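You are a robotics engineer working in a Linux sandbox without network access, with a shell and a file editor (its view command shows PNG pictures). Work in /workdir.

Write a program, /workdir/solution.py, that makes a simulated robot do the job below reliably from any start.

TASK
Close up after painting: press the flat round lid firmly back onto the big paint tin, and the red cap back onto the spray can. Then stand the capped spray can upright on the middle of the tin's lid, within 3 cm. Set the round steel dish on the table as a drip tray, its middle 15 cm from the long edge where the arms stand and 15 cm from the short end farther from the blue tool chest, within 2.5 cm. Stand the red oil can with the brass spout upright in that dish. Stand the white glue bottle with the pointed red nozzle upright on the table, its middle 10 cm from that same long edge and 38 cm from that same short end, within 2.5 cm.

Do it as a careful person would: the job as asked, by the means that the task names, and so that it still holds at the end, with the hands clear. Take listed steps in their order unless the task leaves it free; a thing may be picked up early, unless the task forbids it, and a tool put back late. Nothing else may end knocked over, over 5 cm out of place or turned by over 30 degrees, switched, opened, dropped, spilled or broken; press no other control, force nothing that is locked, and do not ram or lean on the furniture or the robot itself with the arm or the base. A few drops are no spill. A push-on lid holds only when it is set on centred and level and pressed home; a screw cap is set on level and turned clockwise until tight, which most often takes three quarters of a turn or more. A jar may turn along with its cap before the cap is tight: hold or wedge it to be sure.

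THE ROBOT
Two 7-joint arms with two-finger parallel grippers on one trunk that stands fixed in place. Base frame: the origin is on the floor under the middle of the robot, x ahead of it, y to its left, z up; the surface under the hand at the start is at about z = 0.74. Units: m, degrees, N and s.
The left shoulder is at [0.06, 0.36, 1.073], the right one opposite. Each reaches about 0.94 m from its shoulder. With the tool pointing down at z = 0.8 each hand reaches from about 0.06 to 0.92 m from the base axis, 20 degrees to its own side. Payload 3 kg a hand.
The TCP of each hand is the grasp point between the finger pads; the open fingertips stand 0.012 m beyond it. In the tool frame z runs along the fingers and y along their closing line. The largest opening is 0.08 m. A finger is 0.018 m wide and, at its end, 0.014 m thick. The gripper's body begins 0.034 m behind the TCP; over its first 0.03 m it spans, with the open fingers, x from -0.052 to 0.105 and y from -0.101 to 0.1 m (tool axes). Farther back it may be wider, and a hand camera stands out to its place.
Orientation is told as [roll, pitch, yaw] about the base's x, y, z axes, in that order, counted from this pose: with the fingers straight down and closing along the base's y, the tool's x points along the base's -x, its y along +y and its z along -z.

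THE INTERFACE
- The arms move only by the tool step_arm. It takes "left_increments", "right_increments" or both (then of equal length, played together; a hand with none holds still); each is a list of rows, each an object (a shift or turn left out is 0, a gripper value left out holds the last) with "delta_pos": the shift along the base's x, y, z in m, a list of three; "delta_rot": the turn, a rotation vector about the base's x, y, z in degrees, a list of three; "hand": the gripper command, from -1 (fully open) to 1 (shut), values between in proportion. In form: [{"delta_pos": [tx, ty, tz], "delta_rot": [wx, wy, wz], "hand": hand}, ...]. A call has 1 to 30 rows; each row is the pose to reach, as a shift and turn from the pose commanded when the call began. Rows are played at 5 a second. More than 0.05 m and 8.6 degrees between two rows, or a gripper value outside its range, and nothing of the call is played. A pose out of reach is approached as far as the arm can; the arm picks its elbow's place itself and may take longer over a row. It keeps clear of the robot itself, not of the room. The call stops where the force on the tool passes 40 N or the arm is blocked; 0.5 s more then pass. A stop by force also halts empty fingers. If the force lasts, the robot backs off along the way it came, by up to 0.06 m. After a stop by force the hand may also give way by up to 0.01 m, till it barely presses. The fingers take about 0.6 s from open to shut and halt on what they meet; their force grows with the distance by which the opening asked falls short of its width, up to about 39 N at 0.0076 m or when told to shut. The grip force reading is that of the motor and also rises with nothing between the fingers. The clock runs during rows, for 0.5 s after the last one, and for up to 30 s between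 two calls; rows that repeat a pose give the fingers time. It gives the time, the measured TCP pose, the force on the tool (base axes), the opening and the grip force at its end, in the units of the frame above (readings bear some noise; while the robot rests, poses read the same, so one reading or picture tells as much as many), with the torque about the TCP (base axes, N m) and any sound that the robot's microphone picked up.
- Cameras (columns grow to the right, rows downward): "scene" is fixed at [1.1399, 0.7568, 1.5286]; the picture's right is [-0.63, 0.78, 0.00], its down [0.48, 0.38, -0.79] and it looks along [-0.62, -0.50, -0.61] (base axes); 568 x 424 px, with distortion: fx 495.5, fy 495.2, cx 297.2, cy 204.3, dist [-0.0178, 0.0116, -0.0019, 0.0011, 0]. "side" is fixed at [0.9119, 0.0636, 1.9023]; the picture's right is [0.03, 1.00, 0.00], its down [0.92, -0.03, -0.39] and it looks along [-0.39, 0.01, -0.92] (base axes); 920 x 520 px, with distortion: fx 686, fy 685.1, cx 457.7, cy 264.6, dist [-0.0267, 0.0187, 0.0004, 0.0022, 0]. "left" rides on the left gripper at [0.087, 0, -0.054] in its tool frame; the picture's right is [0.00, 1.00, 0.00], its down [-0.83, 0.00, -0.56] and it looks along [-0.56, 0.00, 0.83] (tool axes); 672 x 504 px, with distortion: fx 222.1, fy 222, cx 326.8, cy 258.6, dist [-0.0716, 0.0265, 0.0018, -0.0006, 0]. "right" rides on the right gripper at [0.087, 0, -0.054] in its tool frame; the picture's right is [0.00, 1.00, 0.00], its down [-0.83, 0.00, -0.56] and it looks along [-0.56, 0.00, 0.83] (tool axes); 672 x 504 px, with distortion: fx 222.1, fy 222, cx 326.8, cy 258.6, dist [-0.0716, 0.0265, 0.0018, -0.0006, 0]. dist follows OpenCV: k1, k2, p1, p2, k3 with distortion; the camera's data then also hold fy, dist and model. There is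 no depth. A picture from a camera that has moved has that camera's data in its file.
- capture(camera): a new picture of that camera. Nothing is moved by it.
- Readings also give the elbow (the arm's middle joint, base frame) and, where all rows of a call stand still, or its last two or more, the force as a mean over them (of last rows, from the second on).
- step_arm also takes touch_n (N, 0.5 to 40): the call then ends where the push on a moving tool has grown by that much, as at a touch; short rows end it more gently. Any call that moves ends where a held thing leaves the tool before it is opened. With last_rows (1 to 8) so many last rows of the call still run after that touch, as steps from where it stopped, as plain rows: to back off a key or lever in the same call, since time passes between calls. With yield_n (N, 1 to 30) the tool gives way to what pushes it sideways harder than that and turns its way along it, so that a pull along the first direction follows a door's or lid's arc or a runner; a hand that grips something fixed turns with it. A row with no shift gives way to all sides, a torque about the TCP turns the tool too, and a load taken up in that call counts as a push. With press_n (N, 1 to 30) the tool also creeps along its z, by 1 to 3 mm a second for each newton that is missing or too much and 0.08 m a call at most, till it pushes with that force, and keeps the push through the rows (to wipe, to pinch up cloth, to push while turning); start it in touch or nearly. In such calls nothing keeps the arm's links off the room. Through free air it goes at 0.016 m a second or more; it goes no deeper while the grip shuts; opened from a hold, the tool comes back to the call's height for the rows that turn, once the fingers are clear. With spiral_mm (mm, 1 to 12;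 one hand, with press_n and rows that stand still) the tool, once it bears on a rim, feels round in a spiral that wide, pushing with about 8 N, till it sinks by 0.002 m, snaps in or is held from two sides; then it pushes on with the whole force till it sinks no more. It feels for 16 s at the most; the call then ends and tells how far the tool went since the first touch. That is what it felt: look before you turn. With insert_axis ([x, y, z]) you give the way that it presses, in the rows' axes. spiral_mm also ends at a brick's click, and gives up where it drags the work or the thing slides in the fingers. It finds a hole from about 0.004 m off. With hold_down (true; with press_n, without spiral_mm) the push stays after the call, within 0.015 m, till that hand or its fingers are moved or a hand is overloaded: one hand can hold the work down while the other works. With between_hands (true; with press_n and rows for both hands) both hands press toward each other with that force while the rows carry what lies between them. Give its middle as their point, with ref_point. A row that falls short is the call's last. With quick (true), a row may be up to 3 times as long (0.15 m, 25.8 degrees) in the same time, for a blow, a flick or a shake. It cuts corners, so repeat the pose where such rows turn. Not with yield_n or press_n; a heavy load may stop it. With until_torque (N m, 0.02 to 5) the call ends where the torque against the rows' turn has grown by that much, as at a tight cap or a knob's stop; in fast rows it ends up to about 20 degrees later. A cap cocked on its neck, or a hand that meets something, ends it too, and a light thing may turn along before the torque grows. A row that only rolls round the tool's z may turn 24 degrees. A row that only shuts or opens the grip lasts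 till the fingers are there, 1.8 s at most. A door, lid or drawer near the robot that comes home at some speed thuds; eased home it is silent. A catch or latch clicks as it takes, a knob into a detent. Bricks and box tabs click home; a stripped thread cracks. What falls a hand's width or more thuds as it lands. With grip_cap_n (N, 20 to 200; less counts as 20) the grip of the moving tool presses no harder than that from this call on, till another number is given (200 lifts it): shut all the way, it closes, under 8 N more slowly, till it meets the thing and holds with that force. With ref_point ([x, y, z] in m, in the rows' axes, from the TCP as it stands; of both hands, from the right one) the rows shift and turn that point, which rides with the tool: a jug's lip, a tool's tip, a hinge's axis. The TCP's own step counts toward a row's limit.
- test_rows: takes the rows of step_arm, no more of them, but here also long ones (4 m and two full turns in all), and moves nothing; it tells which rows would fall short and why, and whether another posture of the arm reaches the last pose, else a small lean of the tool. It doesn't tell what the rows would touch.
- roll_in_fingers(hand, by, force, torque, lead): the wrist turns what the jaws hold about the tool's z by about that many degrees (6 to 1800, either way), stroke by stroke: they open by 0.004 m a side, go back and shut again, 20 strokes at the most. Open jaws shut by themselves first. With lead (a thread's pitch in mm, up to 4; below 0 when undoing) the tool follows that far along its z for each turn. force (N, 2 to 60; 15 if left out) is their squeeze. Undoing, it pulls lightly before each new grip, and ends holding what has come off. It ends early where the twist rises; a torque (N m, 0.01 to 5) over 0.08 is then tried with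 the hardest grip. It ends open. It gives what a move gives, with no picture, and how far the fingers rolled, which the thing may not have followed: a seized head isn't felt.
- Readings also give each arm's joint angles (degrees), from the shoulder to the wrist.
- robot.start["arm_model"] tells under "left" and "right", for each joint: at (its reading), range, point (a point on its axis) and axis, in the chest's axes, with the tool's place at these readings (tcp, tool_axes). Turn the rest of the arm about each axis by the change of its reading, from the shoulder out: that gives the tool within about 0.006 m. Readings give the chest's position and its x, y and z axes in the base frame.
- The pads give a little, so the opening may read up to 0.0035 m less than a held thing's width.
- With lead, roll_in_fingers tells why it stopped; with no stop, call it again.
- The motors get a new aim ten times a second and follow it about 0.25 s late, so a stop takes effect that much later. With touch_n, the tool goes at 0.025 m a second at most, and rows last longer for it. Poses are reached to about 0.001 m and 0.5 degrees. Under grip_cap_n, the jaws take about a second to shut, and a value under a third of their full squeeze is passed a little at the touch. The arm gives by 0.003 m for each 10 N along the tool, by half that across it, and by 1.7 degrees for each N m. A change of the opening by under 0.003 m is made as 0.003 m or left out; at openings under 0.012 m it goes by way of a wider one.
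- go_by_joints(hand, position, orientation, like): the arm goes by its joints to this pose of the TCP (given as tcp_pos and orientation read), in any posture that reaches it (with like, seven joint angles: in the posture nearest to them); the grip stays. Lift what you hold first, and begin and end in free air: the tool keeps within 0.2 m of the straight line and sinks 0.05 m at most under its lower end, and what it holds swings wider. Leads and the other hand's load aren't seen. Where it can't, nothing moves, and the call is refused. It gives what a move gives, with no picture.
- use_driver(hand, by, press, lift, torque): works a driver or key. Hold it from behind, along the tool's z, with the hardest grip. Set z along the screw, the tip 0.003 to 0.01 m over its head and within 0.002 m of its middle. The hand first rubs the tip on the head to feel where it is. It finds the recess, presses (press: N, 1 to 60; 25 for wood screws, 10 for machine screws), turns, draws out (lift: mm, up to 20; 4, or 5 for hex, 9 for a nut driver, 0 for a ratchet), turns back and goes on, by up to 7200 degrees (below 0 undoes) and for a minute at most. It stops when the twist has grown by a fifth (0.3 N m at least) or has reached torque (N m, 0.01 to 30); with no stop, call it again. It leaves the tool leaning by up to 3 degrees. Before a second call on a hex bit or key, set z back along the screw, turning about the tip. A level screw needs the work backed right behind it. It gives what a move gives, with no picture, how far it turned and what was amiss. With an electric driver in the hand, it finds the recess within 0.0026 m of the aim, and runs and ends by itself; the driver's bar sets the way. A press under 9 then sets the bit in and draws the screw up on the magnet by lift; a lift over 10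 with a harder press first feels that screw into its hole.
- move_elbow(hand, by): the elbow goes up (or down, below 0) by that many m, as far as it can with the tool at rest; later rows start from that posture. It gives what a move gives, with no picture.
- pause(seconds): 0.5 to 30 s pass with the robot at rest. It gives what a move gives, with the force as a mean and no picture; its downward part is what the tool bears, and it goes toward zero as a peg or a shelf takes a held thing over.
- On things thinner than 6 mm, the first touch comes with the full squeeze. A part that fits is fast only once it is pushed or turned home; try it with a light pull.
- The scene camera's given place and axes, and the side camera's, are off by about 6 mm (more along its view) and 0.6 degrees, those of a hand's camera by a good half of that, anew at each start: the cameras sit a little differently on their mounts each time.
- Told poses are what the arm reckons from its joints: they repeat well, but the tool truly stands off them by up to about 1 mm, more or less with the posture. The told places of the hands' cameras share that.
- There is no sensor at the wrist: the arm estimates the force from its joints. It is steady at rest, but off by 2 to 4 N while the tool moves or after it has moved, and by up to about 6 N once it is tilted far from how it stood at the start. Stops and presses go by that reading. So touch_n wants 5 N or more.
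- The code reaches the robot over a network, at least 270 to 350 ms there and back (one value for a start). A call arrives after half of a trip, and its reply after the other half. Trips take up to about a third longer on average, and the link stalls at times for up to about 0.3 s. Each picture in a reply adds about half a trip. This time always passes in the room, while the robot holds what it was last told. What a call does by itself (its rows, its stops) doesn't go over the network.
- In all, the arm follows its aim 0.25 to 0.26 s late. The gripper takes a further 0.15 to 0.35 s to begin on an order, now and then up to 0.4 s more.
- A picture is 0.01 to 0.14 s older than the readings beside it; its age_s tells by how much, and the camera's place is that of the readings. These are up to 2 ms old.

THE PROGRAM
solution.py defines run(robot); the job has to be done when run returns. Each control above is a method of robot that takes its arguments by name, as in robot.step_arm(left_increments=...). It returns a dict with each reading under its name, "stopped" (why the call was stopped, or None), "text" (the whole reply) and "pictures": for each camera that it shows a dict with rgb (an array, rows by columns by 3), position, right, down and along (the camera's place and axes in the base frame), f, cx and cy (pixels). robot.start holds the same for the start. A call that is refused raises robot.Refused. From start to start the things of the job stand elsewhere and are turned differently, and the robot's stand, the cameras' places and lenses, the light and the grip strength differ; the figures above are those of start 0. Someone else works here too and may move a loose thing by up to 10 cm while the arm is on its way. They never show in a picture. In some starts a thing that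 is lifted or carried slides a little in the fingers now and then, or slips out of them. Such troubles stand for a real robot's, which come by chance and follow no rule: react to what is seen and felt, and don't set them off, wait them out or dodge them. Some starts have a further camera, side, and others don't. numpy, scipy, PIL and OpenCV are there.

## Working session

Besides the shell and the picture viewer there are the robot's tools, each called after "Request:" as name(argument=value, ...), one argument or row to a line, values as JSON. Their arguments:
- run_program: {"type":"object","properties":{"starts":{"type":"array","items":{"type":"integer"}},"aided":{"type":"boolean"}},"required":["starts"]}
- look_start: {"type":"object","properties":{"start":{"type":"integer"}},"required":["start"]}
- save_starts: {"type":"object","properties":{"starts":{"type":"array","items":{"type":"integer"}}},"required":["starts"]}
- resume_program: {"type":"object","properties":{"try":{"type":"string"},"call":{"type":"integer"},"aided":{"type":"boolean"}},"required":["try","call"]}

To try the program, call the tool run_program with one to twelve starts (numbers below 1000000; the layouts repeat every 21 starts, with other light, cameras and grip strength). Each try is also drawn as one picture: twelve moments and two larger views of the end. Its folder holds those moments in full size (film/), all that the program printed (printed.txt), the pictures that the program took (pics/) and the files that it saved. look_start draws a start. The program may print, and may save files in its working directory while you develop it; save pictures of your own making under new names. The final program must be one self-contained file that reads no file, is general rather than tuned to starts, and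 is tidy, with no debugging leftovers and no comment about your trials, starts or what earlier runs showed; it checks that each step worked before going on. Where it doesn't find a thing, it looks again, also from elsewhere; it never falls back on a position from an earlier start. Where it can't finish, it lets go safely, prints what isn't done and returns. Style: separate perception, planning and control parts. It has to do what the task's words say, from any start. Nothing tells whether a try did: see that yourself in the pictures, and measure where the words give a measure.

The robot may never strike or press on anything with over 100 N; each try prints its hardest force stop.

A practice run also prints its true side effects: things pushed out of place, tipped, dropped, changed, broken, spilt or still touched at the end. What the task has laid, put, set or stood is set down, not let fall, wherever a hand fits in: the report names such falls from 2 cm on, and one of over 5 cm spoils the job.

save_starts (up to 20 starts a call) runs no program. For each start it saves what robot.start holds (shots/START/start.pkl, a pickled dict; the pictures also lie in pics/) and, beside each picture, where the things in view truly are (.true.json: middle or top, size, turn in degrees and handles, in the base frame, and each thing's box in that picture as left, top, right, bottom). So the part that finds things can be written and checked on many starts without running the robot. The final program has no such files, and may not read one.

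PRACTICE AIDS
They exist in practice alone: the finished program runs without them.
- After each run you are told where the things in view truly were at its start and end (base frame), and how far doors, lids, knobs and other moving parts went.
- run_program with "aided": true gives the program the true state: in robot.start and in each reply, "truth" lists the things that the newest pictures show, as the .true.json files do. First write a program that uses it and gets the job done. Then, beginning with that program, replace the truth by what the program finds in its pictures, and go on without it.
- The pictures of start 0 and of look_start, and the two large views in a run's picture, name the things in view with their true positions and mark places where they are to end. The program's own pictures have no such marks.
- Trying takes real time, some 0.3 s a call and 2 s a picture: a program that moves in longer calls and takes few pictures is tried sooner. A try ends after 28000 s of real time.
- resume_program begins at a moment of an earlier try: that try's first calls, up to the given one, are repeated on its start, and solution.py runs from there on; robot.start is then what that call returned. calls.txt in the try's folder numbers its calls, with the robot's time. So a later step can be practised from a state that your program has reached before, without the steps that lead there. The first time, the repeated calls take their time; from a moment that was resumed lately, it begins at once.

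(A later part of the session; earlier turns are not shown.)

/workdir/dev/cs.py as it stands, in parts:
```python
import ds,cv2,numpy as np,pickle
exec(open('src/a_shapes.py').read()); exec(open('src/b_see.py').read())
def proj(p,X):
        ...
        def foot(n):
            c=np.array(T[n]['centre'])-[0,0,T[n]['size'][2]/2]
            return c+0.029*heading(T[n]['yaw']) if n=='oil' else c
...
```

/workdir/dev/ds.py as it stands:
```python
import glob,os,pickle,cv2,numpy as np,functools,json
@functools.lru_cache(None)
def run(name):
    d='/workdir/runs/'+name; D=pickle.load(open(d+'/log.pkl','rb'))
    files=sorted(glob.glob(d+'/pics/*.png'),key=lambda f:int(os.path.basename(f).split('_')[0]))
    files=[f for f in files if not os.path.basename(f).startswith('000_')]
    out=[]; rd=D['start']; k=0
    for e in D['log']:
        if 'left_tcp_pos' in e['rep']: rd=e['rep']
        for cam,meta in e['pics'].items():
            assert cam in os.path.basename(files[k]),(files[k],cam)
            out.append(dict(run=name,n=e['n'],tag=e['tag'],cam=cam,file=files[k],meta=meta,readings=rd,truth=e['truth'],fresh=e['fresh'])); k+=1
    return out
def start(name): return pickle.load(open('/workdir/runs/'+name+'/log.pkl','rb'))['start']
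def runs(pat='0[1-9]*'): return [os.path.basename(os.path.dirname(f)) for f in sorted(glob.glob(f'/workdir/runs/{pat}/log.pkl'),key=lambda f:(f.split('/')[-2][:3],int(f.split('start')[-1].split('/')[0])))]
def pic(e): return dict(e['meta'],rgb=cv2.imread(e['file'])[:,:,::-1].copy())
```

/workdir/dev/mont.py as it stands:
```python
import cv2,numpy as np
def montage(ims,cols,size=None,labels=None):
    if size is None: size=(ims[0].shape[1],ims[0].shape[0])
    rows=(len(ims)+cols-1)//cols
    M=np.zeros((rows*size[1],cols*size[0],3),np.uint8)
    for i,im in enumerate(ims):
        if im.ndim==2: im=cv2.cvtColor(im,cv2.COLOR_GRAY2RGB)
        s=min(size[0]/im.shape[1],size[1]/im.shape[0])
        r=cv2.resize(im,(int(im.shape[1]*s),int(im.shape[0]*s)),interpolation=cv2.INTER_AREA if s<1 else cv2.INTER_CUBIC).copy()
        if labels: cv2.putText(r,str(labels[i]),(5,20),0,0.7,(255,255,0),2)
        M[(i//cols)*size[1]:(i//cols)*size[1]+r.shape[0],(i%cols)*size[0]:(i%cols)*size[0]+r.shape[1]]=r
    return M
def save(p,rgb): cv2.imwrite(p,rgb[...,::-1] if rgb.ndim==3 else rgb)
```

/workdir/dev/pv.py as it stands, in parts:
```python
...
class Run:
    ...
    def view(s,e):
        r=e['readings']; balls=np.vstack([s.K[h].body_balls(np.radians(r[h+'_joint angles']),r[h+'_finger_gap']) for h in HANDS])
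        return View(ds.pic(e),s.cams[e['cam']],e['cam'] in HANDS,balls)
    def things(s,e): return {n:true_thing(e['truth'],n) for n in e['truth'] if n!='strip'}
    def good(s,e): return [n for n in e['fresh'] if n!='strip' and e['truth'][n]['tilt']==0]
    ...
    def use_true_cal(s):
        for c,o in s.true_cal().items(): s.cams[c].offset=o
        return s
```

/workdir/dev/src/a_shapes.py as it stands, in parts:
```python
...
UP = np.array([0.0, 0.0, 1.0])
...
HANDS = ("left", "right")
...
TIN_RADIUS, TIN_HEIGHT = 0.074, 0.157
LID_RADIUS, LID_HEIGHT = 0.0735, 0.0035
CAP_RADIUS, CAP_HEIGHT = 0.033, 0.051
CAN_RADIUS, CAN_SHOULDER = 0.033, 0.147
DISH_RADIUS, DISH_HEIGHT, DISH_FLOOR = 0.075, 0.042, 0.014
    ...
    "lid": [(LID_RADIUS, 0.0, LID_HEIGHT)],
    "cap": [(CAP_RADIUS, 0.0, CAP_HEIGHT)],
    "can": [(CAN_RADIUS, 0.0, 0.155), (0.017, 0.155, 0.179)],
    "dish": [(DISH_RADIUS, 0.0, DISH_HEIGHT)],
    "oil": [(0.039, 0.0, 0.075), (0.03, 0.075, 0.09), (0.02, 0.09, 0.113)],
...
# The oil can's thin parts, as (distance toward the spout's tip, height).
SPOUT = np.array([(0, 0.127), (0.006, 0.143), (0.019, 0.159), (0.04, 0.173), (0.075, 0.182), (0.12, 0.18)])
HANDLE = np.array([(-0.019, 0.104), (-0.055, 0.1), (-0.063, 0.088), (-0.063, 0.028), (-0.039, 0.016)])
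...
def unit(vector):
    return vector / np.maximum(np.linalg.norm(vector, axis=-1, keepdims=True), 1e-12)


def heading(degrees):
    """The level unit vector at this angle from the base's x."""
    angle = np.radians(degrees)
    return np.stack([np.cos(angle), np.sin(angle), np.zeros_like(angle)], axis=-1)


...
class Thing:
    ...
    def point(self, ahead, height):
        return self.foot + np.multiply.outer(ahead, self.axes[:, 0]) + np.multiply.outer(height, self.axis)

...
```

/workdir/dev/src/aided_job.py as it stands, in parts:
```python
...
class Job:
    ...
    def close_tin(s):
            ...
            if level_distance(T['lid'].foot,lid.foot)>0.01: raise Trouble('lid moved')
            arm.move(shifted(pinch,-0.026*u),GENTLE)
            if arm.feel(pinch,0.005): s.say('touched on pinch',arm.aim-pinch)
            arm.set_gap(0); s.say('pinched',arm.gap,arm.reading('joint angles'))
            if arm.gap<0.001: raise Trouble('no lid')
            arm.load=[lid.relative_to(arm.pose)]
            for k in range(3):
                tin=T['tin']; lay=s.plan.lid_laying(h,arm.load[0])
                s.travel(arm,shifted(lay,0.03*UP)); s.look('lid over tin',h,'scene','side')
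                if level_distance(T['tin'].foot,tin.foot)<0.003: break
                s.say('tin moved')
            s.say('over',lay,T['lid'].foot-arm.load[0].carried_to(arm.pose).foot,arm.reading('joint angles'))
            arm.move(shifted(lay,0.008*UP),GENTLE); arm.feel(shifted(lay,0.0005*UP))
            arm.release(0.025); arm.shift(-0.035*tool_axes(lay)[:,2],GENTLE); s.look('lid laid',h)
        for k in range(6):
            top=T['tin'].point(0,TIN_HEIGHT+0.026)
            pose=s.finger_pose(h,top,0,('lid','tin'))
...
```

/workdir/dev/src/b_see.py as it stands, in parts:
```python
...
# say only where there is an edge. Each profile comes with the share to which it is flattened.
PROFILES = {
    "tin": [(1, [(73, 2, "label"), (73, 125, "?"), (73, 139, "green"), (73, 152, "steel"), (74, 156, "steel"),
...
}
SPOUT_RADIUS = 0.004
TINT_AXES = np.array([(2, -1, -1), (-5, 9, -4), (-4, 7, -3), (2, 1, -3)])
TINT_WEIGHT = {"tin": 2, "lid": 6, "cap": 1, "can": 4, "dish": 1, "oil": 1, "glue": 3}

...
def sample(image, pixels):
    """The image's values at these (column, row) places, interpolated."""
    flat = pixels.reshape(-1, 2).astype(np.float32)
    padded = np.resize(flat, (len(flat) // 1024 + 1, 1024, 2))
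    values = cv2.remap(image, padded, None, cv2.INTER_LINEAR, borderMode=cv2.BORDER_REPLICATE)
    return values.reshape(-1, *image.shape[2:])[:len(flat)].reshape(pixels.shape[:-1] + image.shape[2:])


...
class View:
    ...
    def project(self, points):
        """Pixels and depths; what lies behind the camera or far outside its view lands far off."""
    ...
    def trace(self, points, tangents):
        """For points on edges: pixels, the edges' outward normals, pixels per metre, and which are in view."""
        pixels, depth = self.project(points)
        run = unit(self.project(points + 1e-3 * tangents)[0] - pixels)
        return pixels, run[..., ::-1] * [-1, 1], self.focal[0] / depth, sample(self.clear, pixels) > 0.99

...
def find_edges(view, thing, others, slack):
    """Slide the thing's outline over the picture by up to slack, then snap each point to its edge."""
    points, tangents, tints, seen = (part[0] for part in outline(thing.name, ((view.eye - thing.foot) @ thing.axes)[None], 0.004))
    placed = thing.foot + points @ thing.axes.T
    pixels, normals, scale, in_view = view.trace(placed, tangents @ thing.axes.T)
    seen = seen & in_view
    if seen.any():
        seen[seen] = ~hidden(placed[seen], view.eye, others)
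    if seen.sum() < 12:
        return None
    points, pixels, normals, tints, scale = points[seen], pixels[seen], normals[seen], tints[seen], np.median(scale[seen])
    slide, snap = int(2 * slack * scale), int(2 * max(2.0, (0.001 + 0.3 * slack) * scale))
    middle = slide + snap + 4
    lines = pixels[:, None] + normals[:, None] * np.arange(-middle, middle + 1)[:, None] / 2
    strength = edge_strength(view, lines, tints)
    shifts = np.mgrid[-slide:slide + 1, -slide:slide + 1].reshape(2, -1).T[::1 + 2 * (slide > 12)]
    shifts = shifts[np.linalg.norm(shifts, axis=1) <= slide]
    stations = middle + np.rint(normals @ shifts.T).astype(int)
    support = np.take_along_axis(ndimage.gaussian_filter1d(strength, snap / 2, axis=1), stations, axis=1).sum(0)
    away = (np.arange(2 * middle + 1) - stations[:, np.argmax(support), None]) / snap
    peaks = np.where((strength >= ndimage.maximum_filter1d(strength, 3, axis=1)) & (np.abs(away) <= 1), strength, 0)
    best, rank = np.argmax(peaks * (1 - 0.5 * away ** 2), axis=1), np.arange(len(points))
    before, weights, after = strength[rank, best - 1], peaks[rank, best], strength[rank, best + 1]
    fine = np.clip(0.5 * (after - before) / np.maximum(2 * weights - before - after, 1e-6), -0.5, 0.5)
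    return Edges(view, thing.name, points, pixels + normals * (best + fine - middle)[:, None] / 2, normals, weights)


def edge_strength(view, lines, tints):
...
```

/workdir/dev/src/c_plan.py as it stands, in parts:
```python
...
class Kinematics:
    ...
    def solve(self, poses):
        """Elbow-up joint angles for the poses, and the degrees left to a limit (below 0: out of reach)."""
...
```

View /workdir/dev/v/a.png

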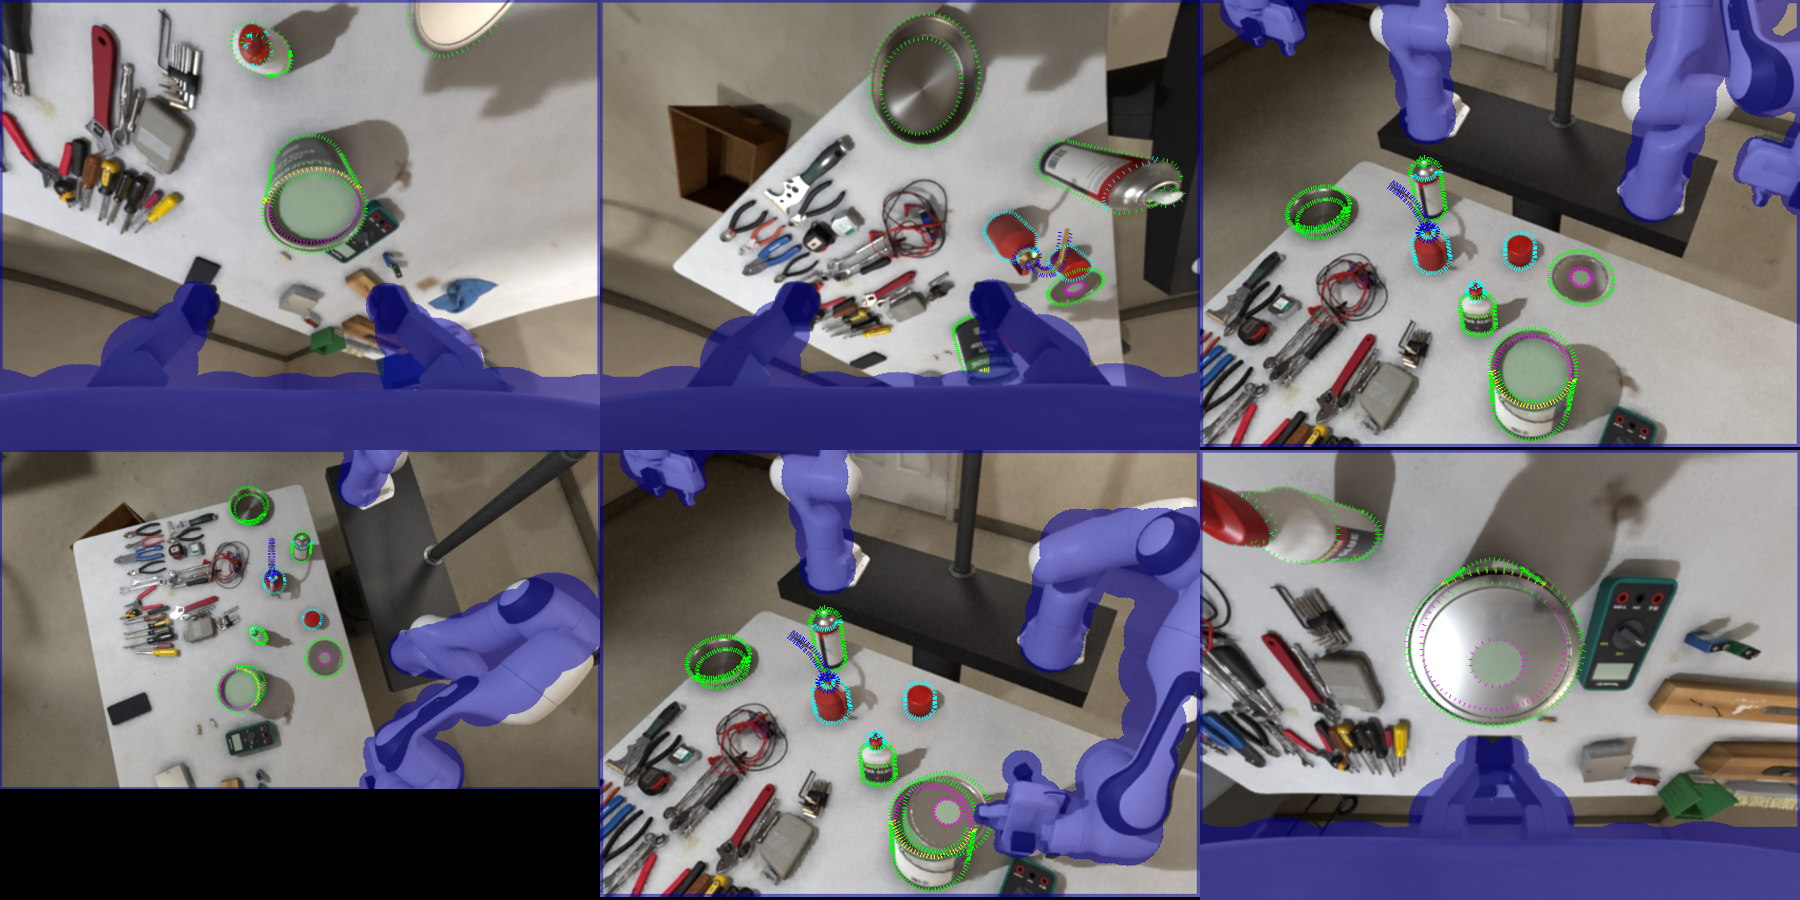

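```bash
cd /workdir/dev; cat > prof.py <<'EOF'
from pv import *
from multiprocessing import Pool
def one(r):
    R=Run(r).use_true_cal(); out=[]
    for e in R.E[:60]:
        if e['cam'] not in HANDS: continue
        v=R.view(e); T=R.things(e)
        for n in R.good(e):
            if np.linalg.norm(T[n].foot-v.eye)>0.5 or (n=='tin' and T['lid'].foot[2]>0.8): continue
            ed=find_edges(v,T[n],[t for k,t in T.items() if k!=n],0.006)
            if not ed: continue
            th=T[n]; X=th.foot+ed.points@th.axes.T; p0=v.project(X)[0]; rad=unit(ed.points*[1,1,0])@th.axes.T
            gr=((v.project(X+1e-3*rad)[0]-p0)*ed.normals).sum(1); gz=((v.project(X+1e-3*UP)[0]-p0)*ed.normals).sum(1); m=((ed.pixels-p0)*ed.normals).sum(1)
            q=ed.points/np.where((n=='glue')&(ed.points[:,2:]<0.126),[1,PROFILES['glue'][0][0],1],1)
            rr=np.hypot(q[:,0],q[:,1])*1000; zz=q[:,2]*1000
            for a,b,c,d,f,w in zip(rr,zz,gr,gz,m,ed.weights):
                key=None
                for _,pr in PROFILES[n]:
                    for i,row in enumerate(pr):
                        if abs(row[0]-a)<0.01 and abs(row[1]-b)<0.01: key=('ring',row[1],row[0])
                    if key is None:
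                        for u,w2 in zip(pr,pr[1:]):
                            if u[1]<b<w2[1] and abs(np.interp(b,[u[1],w2[1]],[u[0],w2[0]])-a)<0.01: key=('limb',u[1],u[0],int(2*(b-u[1])/(w2[1]-u[1])) if w2[1]-u[1]>20 else 0)
                if key is None: key=('spout',int(a//20)*20)
                out.append(((n,)+key,c,d,f,w))
    return out
if __name__=='__main__':
    D={}
    for o in Pool(2).map(one,ds.runs('01[01]*')):
        for k,*x in o: D.setdefault(k,[]).append(x)
    for k in sorted(D,key=lambda k:(k[0],k[2],k[1:])):
        x=np.array(D[k]); A=x[:,:2] if k[1]!='limb' else x[:,:1]; b=x[:,2]; w=x[:,3]; d=np.zeros(A.shape[1])
        if len(x)<60: continue
        for tol in (3,2,1,0.7,0.7,0.7): ww=w/(1+((b-A@d)/tol)**2); d=np.linalg.solve((A.T*ww)@A+1e-3*np.eye(len(d)),(A.T*ww)@b)
        print(k,len(x),'w',w.mean().round(2),'d',d.round(1),'inl',(w*(abs(b-A@d)<1)).sum().__truediv__(w.sum()).round(2))
EOF
export OMP_NUM_THREADS=1 OPENBLAS_NUM_THREADS=1; python3 prof.py
```

```text
('can', 'limb', 0, 33, 0) 3879 w 0.43 d [-1.2] inl 0.69
('can', 'limb', 0, 33, 1) 3550 w 0.45 d [-1.2] inl 0.71
('can', 'ring', 0, 33) 2537 w 0.43 d [-1.6  4.1] inl 0.39
('can', 'limb', 120, 33, 0) 669 w 0.49 d [-1.1] inl 0.8
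('can', 'limb', 131, 33, 0) 513 w 0.17 d [-1.] inl 0.59
('can', 'limb', 140, 33, 0) 240 w 0.48 d [-0.9] inl 0.83
('can', 'ring', 140, 33) 2157 w 0.26 d [-1.9  4.1] inl 0.87
('can', 'limb', 146, 33, 0) 177 w 0.27 d [-0.6] inl 0.71
('can', 'ring', 146, 33) 1042 w 0.32 d [-1.4 -0.6] inl 0.74
('can', 'ring', 155, 27) 285 w 0.32 d [-5.7  7.9] inl 0.66
('can', 'limb', 163, 7, 0) 328 w 0.48 d [0.7] inl 0.75
('can', 'ring', 163, 7) 222 w 0.32 d [0.9 3.2] inl 0.54
('can', 'ring', 179, 7) 204 w 0.38 d [-0.1  1.8] inl 0.58
('cap', 'limb', 0, 33, 0) 1827 w 0.62 d [-0.7] inl 0.68
('cap', 'limb', 0, 33, 1) 1773 w 0.93 d [-0.8] inl 0.78
('cap', 'ring', 0, 33) 2785 w 0.46 d [-0.7 -0.3] inl 0.66
('cap', 'ring', 48, 32.5) 2505 w 1.12 d [-1.2  0.7] inl 0.84
('cap', 'ring', 51, 29.5) 733 w 0.96 d [-0.4  0.1] inl 0.81
('dish', 'limb', 3, 62, 0) 969 w 0.44 d [0.3] inl 0.59
('dish', 'limb', 3, 62, 1) 949 w 0.46 d [0.1] inl 0.5
('dish', 'ring', 3, 62) 2336 w 0.37 d [0.6 4.4] inl 0.56
('dish', 'ring', 8, 60) 9473 w 0.29 d [0.9 0.6] inl 0.38
('dish', 'ring', 39, 73) 2302 w 0.47 d [1.3 3. ] inl 0.62
('dish', 'ring', 41, 72) 2315 w 0.45 d [-0.1 -1.1] inl 0.69
('dish', 'ring', 41, 75) 14194 w 0.47 d [-0.3  0.2] inl 0.76
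('glue', 'limb', 2, 33, 0) 1626 w 0.45 d [0.6] inl 0.55
('glue', 'ring', 2, 33) 5937 w 0.41 d [0.2 0.8] inl 0.54
('glue', 'limb', 12, 33, 0) 4847 w 0.45 d [0.6] inl 0.34
('glue', 'limb', 12, 33, 1) 4665 w 0.45 d [0.3] inl 0.43
('glue', 'ring', 12, 33) 6006 w 0.42 d [1.3 1.7] inl 0.49
('glue', 'limb', 83, 33, 0) 1434 w 0.42 d [1.2] inl 0.58
('glue', 'ring', 83, 33) 5817 w 0.31 d [0.7 1.1] inl 0.44
('glue', 'limb', 95, 33, 0) 1834 w 0.42 d [0.8] inl 0.46
('glue', 'limb', 95, 33, 1) 2212 w 0.4 d [0.5] inl 0.41
('glue', 'ring', 95, 33) 1427 w 0.42 d [ 1.2 -0.3] inl 0.62
('glue', 'ring', 125, 17) 3248 w 0.26 d [0.2 1. ] inl 0.39
('glue', 'limb', 132, 14, 0) 1708 w 0.78 d [0.3] inl 0.83
('glue', 'ring', 132, 14) 2054 w 0.62 d [0.4 1. ] inl 0.8
('glue', 'ring', 149, 14) 1742 w 0.68 d [-0.1 -0.6] inl 0.81
('glue', 'limb', 150, 5.5, 0) 1349 w 0.33 d [1.4] inl 0.79
('glue', 'limb', 150, 5.5, 1) 815 w 0.67 d [0.9] inl 0.77
('glue', 'ring', 150, 5.5) 653 w 0.01 d [-1.4  2.4] inl 0.25
('lid', 'ring', 1, 73.5) 10104 w 0.38 d [-0.5  0.6] inl 0.54
('lid', 'ring', 2, 22) 8773 w 0.81 d [0.6 0.1] inl 0.85
('lid', 'ring', 3, 73) 19421 w 0.47 d [-1.3  0.7] inl 0.52
('oil', 'limb', 0, 38.5, 0) 2622 w 0.47 d [-0.1] inl 0.65
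('oil', 'limb', 0, 38.5, 1) 2628 w 0.63 d [-0.2] inl 0.74
('oil', 'ring', 0, 38.5) 4611 w 0.42 d [-0.3  1.2] inl 0.63
('oil', 'spout', 0) 2400 w 0.49 d [ 0.4 -1.8] inl 0.65
('oil', 'spout', 20) 1287 w 0.64 d [-0.3 -0.3] inl 0.74
('oil', 'spout', 40) 1008 w 0.64 d [-2.   0.2] inl 0.72
('oil', 'spout', 60) 1092 w 0.61 d [-5.8 -0.4] inl 0.73
('oil', 'limb', 64, 38.5, 0) 985 w 0.49 d [2.6] inl 0.72
('oil', 'limb', 64, 38.5, 1) 939 w 0.23 d [1.5] inl 0.61
('oil', 'ring', 64, 38.5) 3406 w 0.58 d [-0.5  4.2] inl 0.83
('oil', 'spout', 80) 936 w 0.65 d [-18.5   1.8] inl 0.72
('oil', 'ring', 96, 17) 3159 w 0.1 d [1.7 2. ] inl 0.5
('oil', 'limb', 97, 19, 0) 872 w 0.3 d [0.4] inl 0.61
('oil', 'ring', 97, 19) 1701 w 0.16 d [-0.7  0.1] inl 0.63
('oil', 'spout', 100) 923 w 0.57 d [-34.    2.8] inl 0.65
('oil', 'limb', 108, 19, 0) 133 w 0.37 d [5.8] inl 0.61
('oil', 'ring', 108, 19) 2024 w 0.41 d [0.4 1.4] inl 0.68
('oil', 'limb', 112, 8.5, 0) 1115 w 0.2 d [-0.2] inl 0.47
('oil', 'ring', 112, 8.5) 840 w 0.05 d [-1.3  4.7] inl 0.32
('oil', 'ring', 127, 8.5) 874 w 0.04 d [-0.6  2.6] inl 0.69
('tin', 'limb', 2, 73, 0) 1185 w 0.44 d [0.5] inl 0.66
('tin', 'limb', 2, 73, 1) 996 w 0.46 d [0.6] inl 0.61
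('tin', 'ring', 2, 73) 2178 w 0.44 d [1.7 5.6] inl 0.67
('tin', 'limb', 125, 73, 0) 248 w 0.47 d [0.4] inl 0.67
('tin', 'limb', 139, 73, 0) 248 w 0.0 d [0.] inl nan
('tin', 'ring', 140, 66) 1830 w 0.26 d [ 1.5 -5.1] inl 0.63
('tin', 'limb', 152, 73, 0) 116 w 0.48 d [0.4] inl 0.66
('tin', 'ring', 152, 73) 1398 w 0.35 d [ 1.1 -0.4] inl 0.91
('tin', 'ring', 156, 66) 1299 w 0.44 d [ 2.  -1.1] inl 0.88
('tin', 'ring', 156, 74) 2431 w 0.48 d [ 0.5 -2.7] inl 0.59/workdir/dev/prof.py:35: RuntimeWarning: invalid value encountered in scalar divide
  print(k,len(x),'w',w.mean().round(2),'d',d.round(1),'inl',(w*(abs(b-A@d)<1)).sum().__truediv__(w.sum()).round(2))
```

```bash
cd /workdir/dev; cat > prof2.py <<'EOF'
from pv import *
from multiprocessing import Pool
G={'tin':(55,85,120,170),'lid':(55,85,-15,20),'dish':(45,85,-5,50),'can':(0,40,115,185),'oil':(0,45,55,135)}
def one(r):
    R=Run(r).use_true_cal(); out={}
    for e in R.E[:52]:
        if e['cam'] not in HANDS: continue
        v=R.view(e); T=R.things(e); gx=cv2.Sobel(v.colours,cv2.CV_32F,1,0)/8; gy=cv2.Sobel(v.colours,cv2.CV_32F,0,1)/8
        for n in R.good(e):
            if n not in G or np.linalg.norm(T[n].point(0,G[n][3]/1000)-v.eye)>0.33 or (n in('tin','lid') and T['lid'].foot[2]>0.8 and 'over tin' not in e['tag']): continue
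            if n=='can' and 'cap' in T and 0.86<T['cap'].foot[2]<0.9 or n=='can' and T[n].foot[2]>0.75 or n=='dish' and T['oil'].foot[2]>0.75: continue
            a,b,c,d=G[n]; rr,zz,th=np.meshgrid(np.arange(a,b,0.5)/1e3,np.arange(c,d,0.5)/1e3,np.arange(0,360,10.)); ray=heading(th)
            px,nn,sc,ok=v.trace(T[n].foot+rr[...,None]*ray+zz[...,None]*UP,np.cross(UP,ray))
            g=np.linalg.norm(sample(gx,px)*nn[...,:1]+sample(gy,px)*nn[...,1:],axis=-1); g=np.tanh(g/0.15)*ok
            out[n]=out.get(n,0)+g.sum(-1)
    return out
if __name__=='__main__':
    D={}
    for o in Pool(2).map(one,ds.runs('01[01]*')[:10]):
        for k,x in o.items(): D[k]=D.get(k,0)+x
    ims=[]
    for n,x in D.items():
        a,b,c,d=G[n]; pk=(x==ndimage.maximum_filter(x,5))&(x>0.45*x.max()); print(n,[(a+j/2,c+i/2,round(x[i,j]/x.max(),2).item()) for i,j in np.argwhere(pk).tolist()])
        im=cv2.applyColorMap(cv2.resize((255*(x-x.min())/np.ptp(x)).astype(np.uint8)[::-1],None,fx=3.5,fy=3.5),cv2.COLORMAP_INFERNO)[...,::-1].copy()
        for r in range(a+5,b,10): cv2.putText(im,f'|{r}',(int((r-a)*7)-2,im.shape[0]-3),0,0.4,(0,255,255))
        for z in range(c+5,d,10): cv2.putText(im,f'-{z}',(0,int((d-z)*7)+3),0,0.4,(0,255,255))
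        ims.append(np.pad(im,((0,560-im.shape[0]),(0,10),(0,0))))
    save('v/a.png',np.hstack(ims)); print(list(D))
EOF
export OMP_NUM_THREADS=1 OPENBLAS_NUM_THREADS=1; time python3 prof2.py
```

```text
can [(33.0, 115.5, 0.71), (0.5, 120.5, 0.61), (3.5, 121.0, 0.55), (9.0, 121.0, 0.49), (11.0, 121.5, 0.5), (21.5, 123.0, 0.56), (23.5, 123.5, 0.57), (32.5, 125.0, 0.79), (23.0, 126.0, 0.55), (3.0, 127.5, 0.59), (6.0, 129.5, 0.62), (24.5, 129.5, 0.56), (5.0, 131.0, 0.62), (0.0, 131.5, 0.62), (25.5, 132.0, 0.56), (7.5, 132.5, 0.62), (33.0, 135.0, 0.97), (2.0, 138.0, 0.62), (10.5, 138.0, 0.57), (3.5, 140.0, 0.63), (0.0, 141.0, 0.66), (7.5, 142.0, 0.59), (2.5, 143.0, 0.63), (31.5, 145.0, 1.0), (0.0, 146.0, 0.65), (5.0, 146.5, 0.65), (15.5, 148.5, 0.64), (3.0, 149.0, 0.63), (0.0, 152.0, 0.57), (11.5, 155.0, 0.78), (13.0, 157.0, 0.78), (25.0, 158.0, 0.64), (3.5, 164.0, 0.55), (16.0, 165.5, 0.78), (0.0, 166.5, 0.6), (13.0, 166.5, 0.91), (23.5, 174.0, 0.45), (7.5, 176.0, 1.0)]
oil [(9.5, 63.0, 0.45), (38.5, 67.5, 1.0), (0.0, 72.5, 0.46), (0.0, 82.0, 0.47), (8.5, 85.5, 0.57), (7.5, 93.5, 0.54), (2.5, 95.5, 0.5), (8.5, 96.5, 0.55), (20.5, 98.5, 0.77), (8.0, 102.5, 0.56), (13.5, 104.5, 0.51), (0.0, 105.0, 0.6), (1.0, 107.0, 0.57), (7.5, 109.0, 0.6), (19.5, 109.5, 0.96), (2.5, 110.0, 0.54), (9.0, 114.5, 0.65), (9.5, 119.0, 0.64), (0.0, 124.0, 0.57), (0.0, 127.0, 0.57), (7.5, 130.0, 0.89), (3.5, 134.5, 0.68)]
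lid [(72.0, -6.5, 0.7), (64.0, -1.5, 0.8), (61.5, 2.0, 0.97), (70.5, 3.5, 0.85), (63.5, 4.0, 1.0), (67.0, 6.5, 0.74)]
tin [(66.0, 123.0, 0.52), (63.5, 123.5, 0.52), (65.5, 125.0, 0.52), (84.5, 125.0, 0.57), (64.0, 125.5, 0.52), (80.5, 126.0, 0.62), (75.0, 127.5, 0.67), (72.5, 128.5, 0.67), (64.0, 130.0, 0.73), (67.5, 130.0, 0.69), (80.0, 131.0, 0.57), (60.0, 132.0, 0.7), (74.0, 132.0, 0.59), (58.0, 132.5, 0.7), (70.0, 133.5, 0.64), (62.5, 135.0, 0.6), (78.0, 136.5, 0.68), (75.5, 137.0, 0.7), (68.0, 138.0, 0.69), (71.5, 139.5, 0.67), (55.0, 142.0, 0.53), (76.0, 144.0, 0.63), (67.5, 147.5, 0.69), (58.5, 148.0, 0.46), (55.0, 149.0, 0.48), (70.5, 149.0, 0.72), (74.0, 151.0, 0.86), (72.5, 153.0, 0.86), (75.0, 153.5, 0.82), (67.5, 154.0, 1.0), (74.0, 157.5, 0.83), (56.0, 158.5, 0.69), (68.5, 158.5, 0.71), (58.5, 159.5, 0.68)]
dish [(64.0, 11.0, 0.78), (74.0, 36.0, 0.67), (71.0, 38.5, 0.71), (75.0, 41.0, 1.0)]
['can', 'oil', 'lid', 'tin', 'dish']
real	0m51.453s
user	1m24.579s
sys	0m3.496s
```

View /workdir/dev/v/a.png

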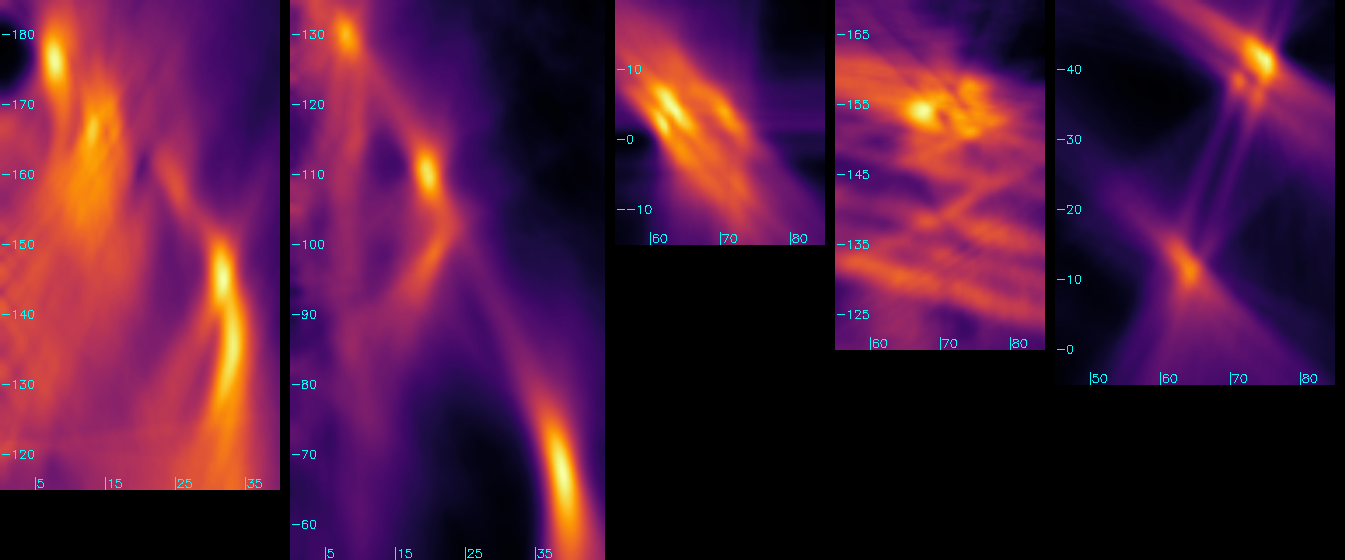

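```bash
cd /workdir/dev; python3 - <<'EOF'
p='src/b_see.py'; s=open(p).read()
old=s[s.index('PROFILES = {'):s.index('SPOUT_RADIUS')]
new='''TIN_WALL = [(73.5, 3, "label"), (73.5, 125, "?"), (73.5, 139, "green"), (73.7, 151.5, "steel"), (74.3, 155.5, "steel")]
CAN_WALL = [(0, 2, "steel"), (32, 2, "label"), (32, 120, "?"), (32, 131, "red"), (32, 143, "steel")]
PROFILES = {
    "tin": [(1, TIN_WALL + [(67.7, 155, "steel"), (69, 134, "sage"), (0, 134, "")])],
    "lid": [(1, [(72.5, 1, "steel"), (72, 3, "steel"), (22.5, 2, "sage"), (0, 2, "")])],
    "closed tin": [(1, TIN_WALL + [(72, 160.5, "steel"), (22.5, 159.5, "sage"), (0, 159.5, "")])],
    "cap": [(1, [(0, 0, "red"), (32.3, 0, "red"), (32, 47.5, "red"), (29.2, 51, "red"), (0, 51, "")])],
    "can": [(1, CAN_WALL + [(31.7, 147, "steel"), (23, 161, "steel"), (15, 166, "steel"), (7.5, 166, "steel"),
                            (7.5, 178.5, "steel"), (0, 178.5, "")])],
    "capped can": [(1, CAN_WALL[:4] + [(32.3, 148, "red"), (32, 195.5, "red"), (29.2, 199, "red"), (0, 199, "")])],
    "dish": [(1, [(62.5, 6, "steel"), (73.5, 38, "steel"), (75, 41, "steel"), (72, 41, "steel"),
                  (63, 11, "floor"), (0, 11, "")])],
    "oil": [(1, [(0, 1, "red"), (38.3, 1, "red"), (38.3, 68, "red"), (19, 98, "brass"), (20, 99, "brass"),
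                 (19.5, 110, "brass"), (8.5, 114, "brass"), (8, 130, "")])],
    "glue": [(0.64, [(33.3, 2.5, "white"), (33.5, 13, "label"), (33.7, 84, "white"), (34, 95, "white"), (17.5, 125, "?"), (14, 130, "")]),
             (1, [(14.3, 133, "red"), (14, 148.5, "red"), (7, 150, "red"), (3, 175, "")])],
}
'''
s=s.replace(old,new)
s=s.replace('TINT_WEIGHT = {"tin": 2, "lid": 6, "cap": 1, "can": 4, "dish": 1, "oil": 1, "glue": 3}','''TINT_WEIGHT = {"tin": 1, "lid": 6, "closed tin": 4, "cap": 1, "can": 3, "capped can": 2, "dish": 1, "oil": 1, "glue": 4}''')
s=s.replace("[:, None] / 2, normals, weights)\n","[:, None] / 2, normals,\n                 weights * np.where(tints >= 0, TINT_WEIGHT[thing.name], 1))\n")
open(p,'w').write(s)
p='src/a_shapes.py'; s=open(p).read()
s=s.replace('''    "cap": [(CAP_RADIUS''','''    "closed tin": [(TIN_RADIUS, 0.0, TIN_HEIGHT + LID_HEIGHT)],
    "cap": [(CAP_RADIUS''').replace('''    "dish": [(DISH''','''    "capped can": [(CAN_RADIUS, 0.0, CAN_SHOULDER + CAP_HEIGHT)],
    "dish": [(DISH''').replace("0.033, 0.147","0.033, 0.148")
s=s.replace("(0.04, 0.173), (0.075, 0.182), (0.12, 0.18)","(0.04, 0.174), (0.075, 0.183), (0.115, 0.182)").replace("[(0, 0.127), (0.006","[(0, 0.13), (0.006")
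open(p,'w').write(s)
EOF
rm /tmp/cal_*; export OMP_NUM_THREADS=1 OPENBLAS_NUM_THREADS=1; python3 prof.py 2>&1 | python3 -c "
import sys,re
for l in sys.stdin:
    m=re.search(r' d \[(.*)\]',l)
    if m and max(abs(float(x)) for x in m.group(1).split())>0.9: print(l.strip())"
```

```text
('can', 'ring', 2, 32) 2694 w 0.45 d [0.7 3.2] inl 0.61
('can', 'ring', 143, 32) 2113 w 0.83 d [-0.5  1.9] inl 0.86
('can', 'ring', 147, 31.7) 783 w 0.45 d [-0.4 -1.4] inl 0.87
('can', 'ring', 178.5, 7.5) 223 w 0.46 d [ 0.1 -1.5] inl 0.78
('dish', 'ring', 6, 62.5) 2068 w 0.39 d [1.6 5.3] inl 0.73
('dish', 'ring', 11, 63) 9456 w 0.43 d [0.2 1. ] inl 0.78
('dish', 'ring', 38, 73.5) 960 w 0.48 d [3.  6.8] inl 0.62
('dish', 'ring', 41, 72) 2797 w 0.46 d [-0.5 -1.7] inl 0.68
('glue', 'ring', 125, 17.5) 188 w 0.32 d [ 2.4 -3.4] inl 0.54
('glue', 'ring', 130, 14) 128 w 0.43 d [-0.4  1.8] inl 0.68
('glue', 'ring', 150, 7) 738 w 0.03 d [-1.7  2.1] inl 0.61
('lid', 'ring', 1, 72.5) 9166 w 0.41 d [-0.2  1.2] inl 0.48
('lid', 'ring', 3, 72) 19172 w 0.48 d [-1.1  0.7] inl 0.6
('oil', 'spout', 0) 2173 w 0.52 d [ 0.3 -2.1] inl 0.67
('oil', 'spout', 20) 1320 w 0.66 d [-0.7 -1.3] inl 0.79
('oil', 'spout', 40) 1054 w 0.63 d [-2.6 -0.9] inl 0.76
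('oil', 'spout', 60) 949 w 0.61 d [-5.6 -1.6] inl 0.75
('oil', 'limb', 68, 38.3, 1) 988 w 0.21 d [-1.2] inl 0.68
('oil', 'ring', 68, 38.3) 3250 w 0.6 d [-0.4  1. ] inl 0.84
('oil', 'spout', 80) 928 w 0.65 d [-17.8  -0. ] inl 0.73
('oil', 'ring', 98, 19) 3625 w 0.2 d [1.3 0.3] inl 0.54
('oil', 'ring', 99, 20) 1728 w 0.14 d [-1.4 -1.8] inl 0.63
('oil', 'spout', 100) 740 w 0.61 d [-31.6   0.7] inl 0.67
('oil', 'ring', 114, 8.5) 816 w 0.04 d [-1.3  2.5] inl 0.37
('tin', 'ring', 3, 73.5) 2238 w 0.46 d [1.1 4.2] inl 0.71
('tin', 'ring', 134, 69) 2379 w 0.25 d [-1.5  0.1] inl 0.6
```

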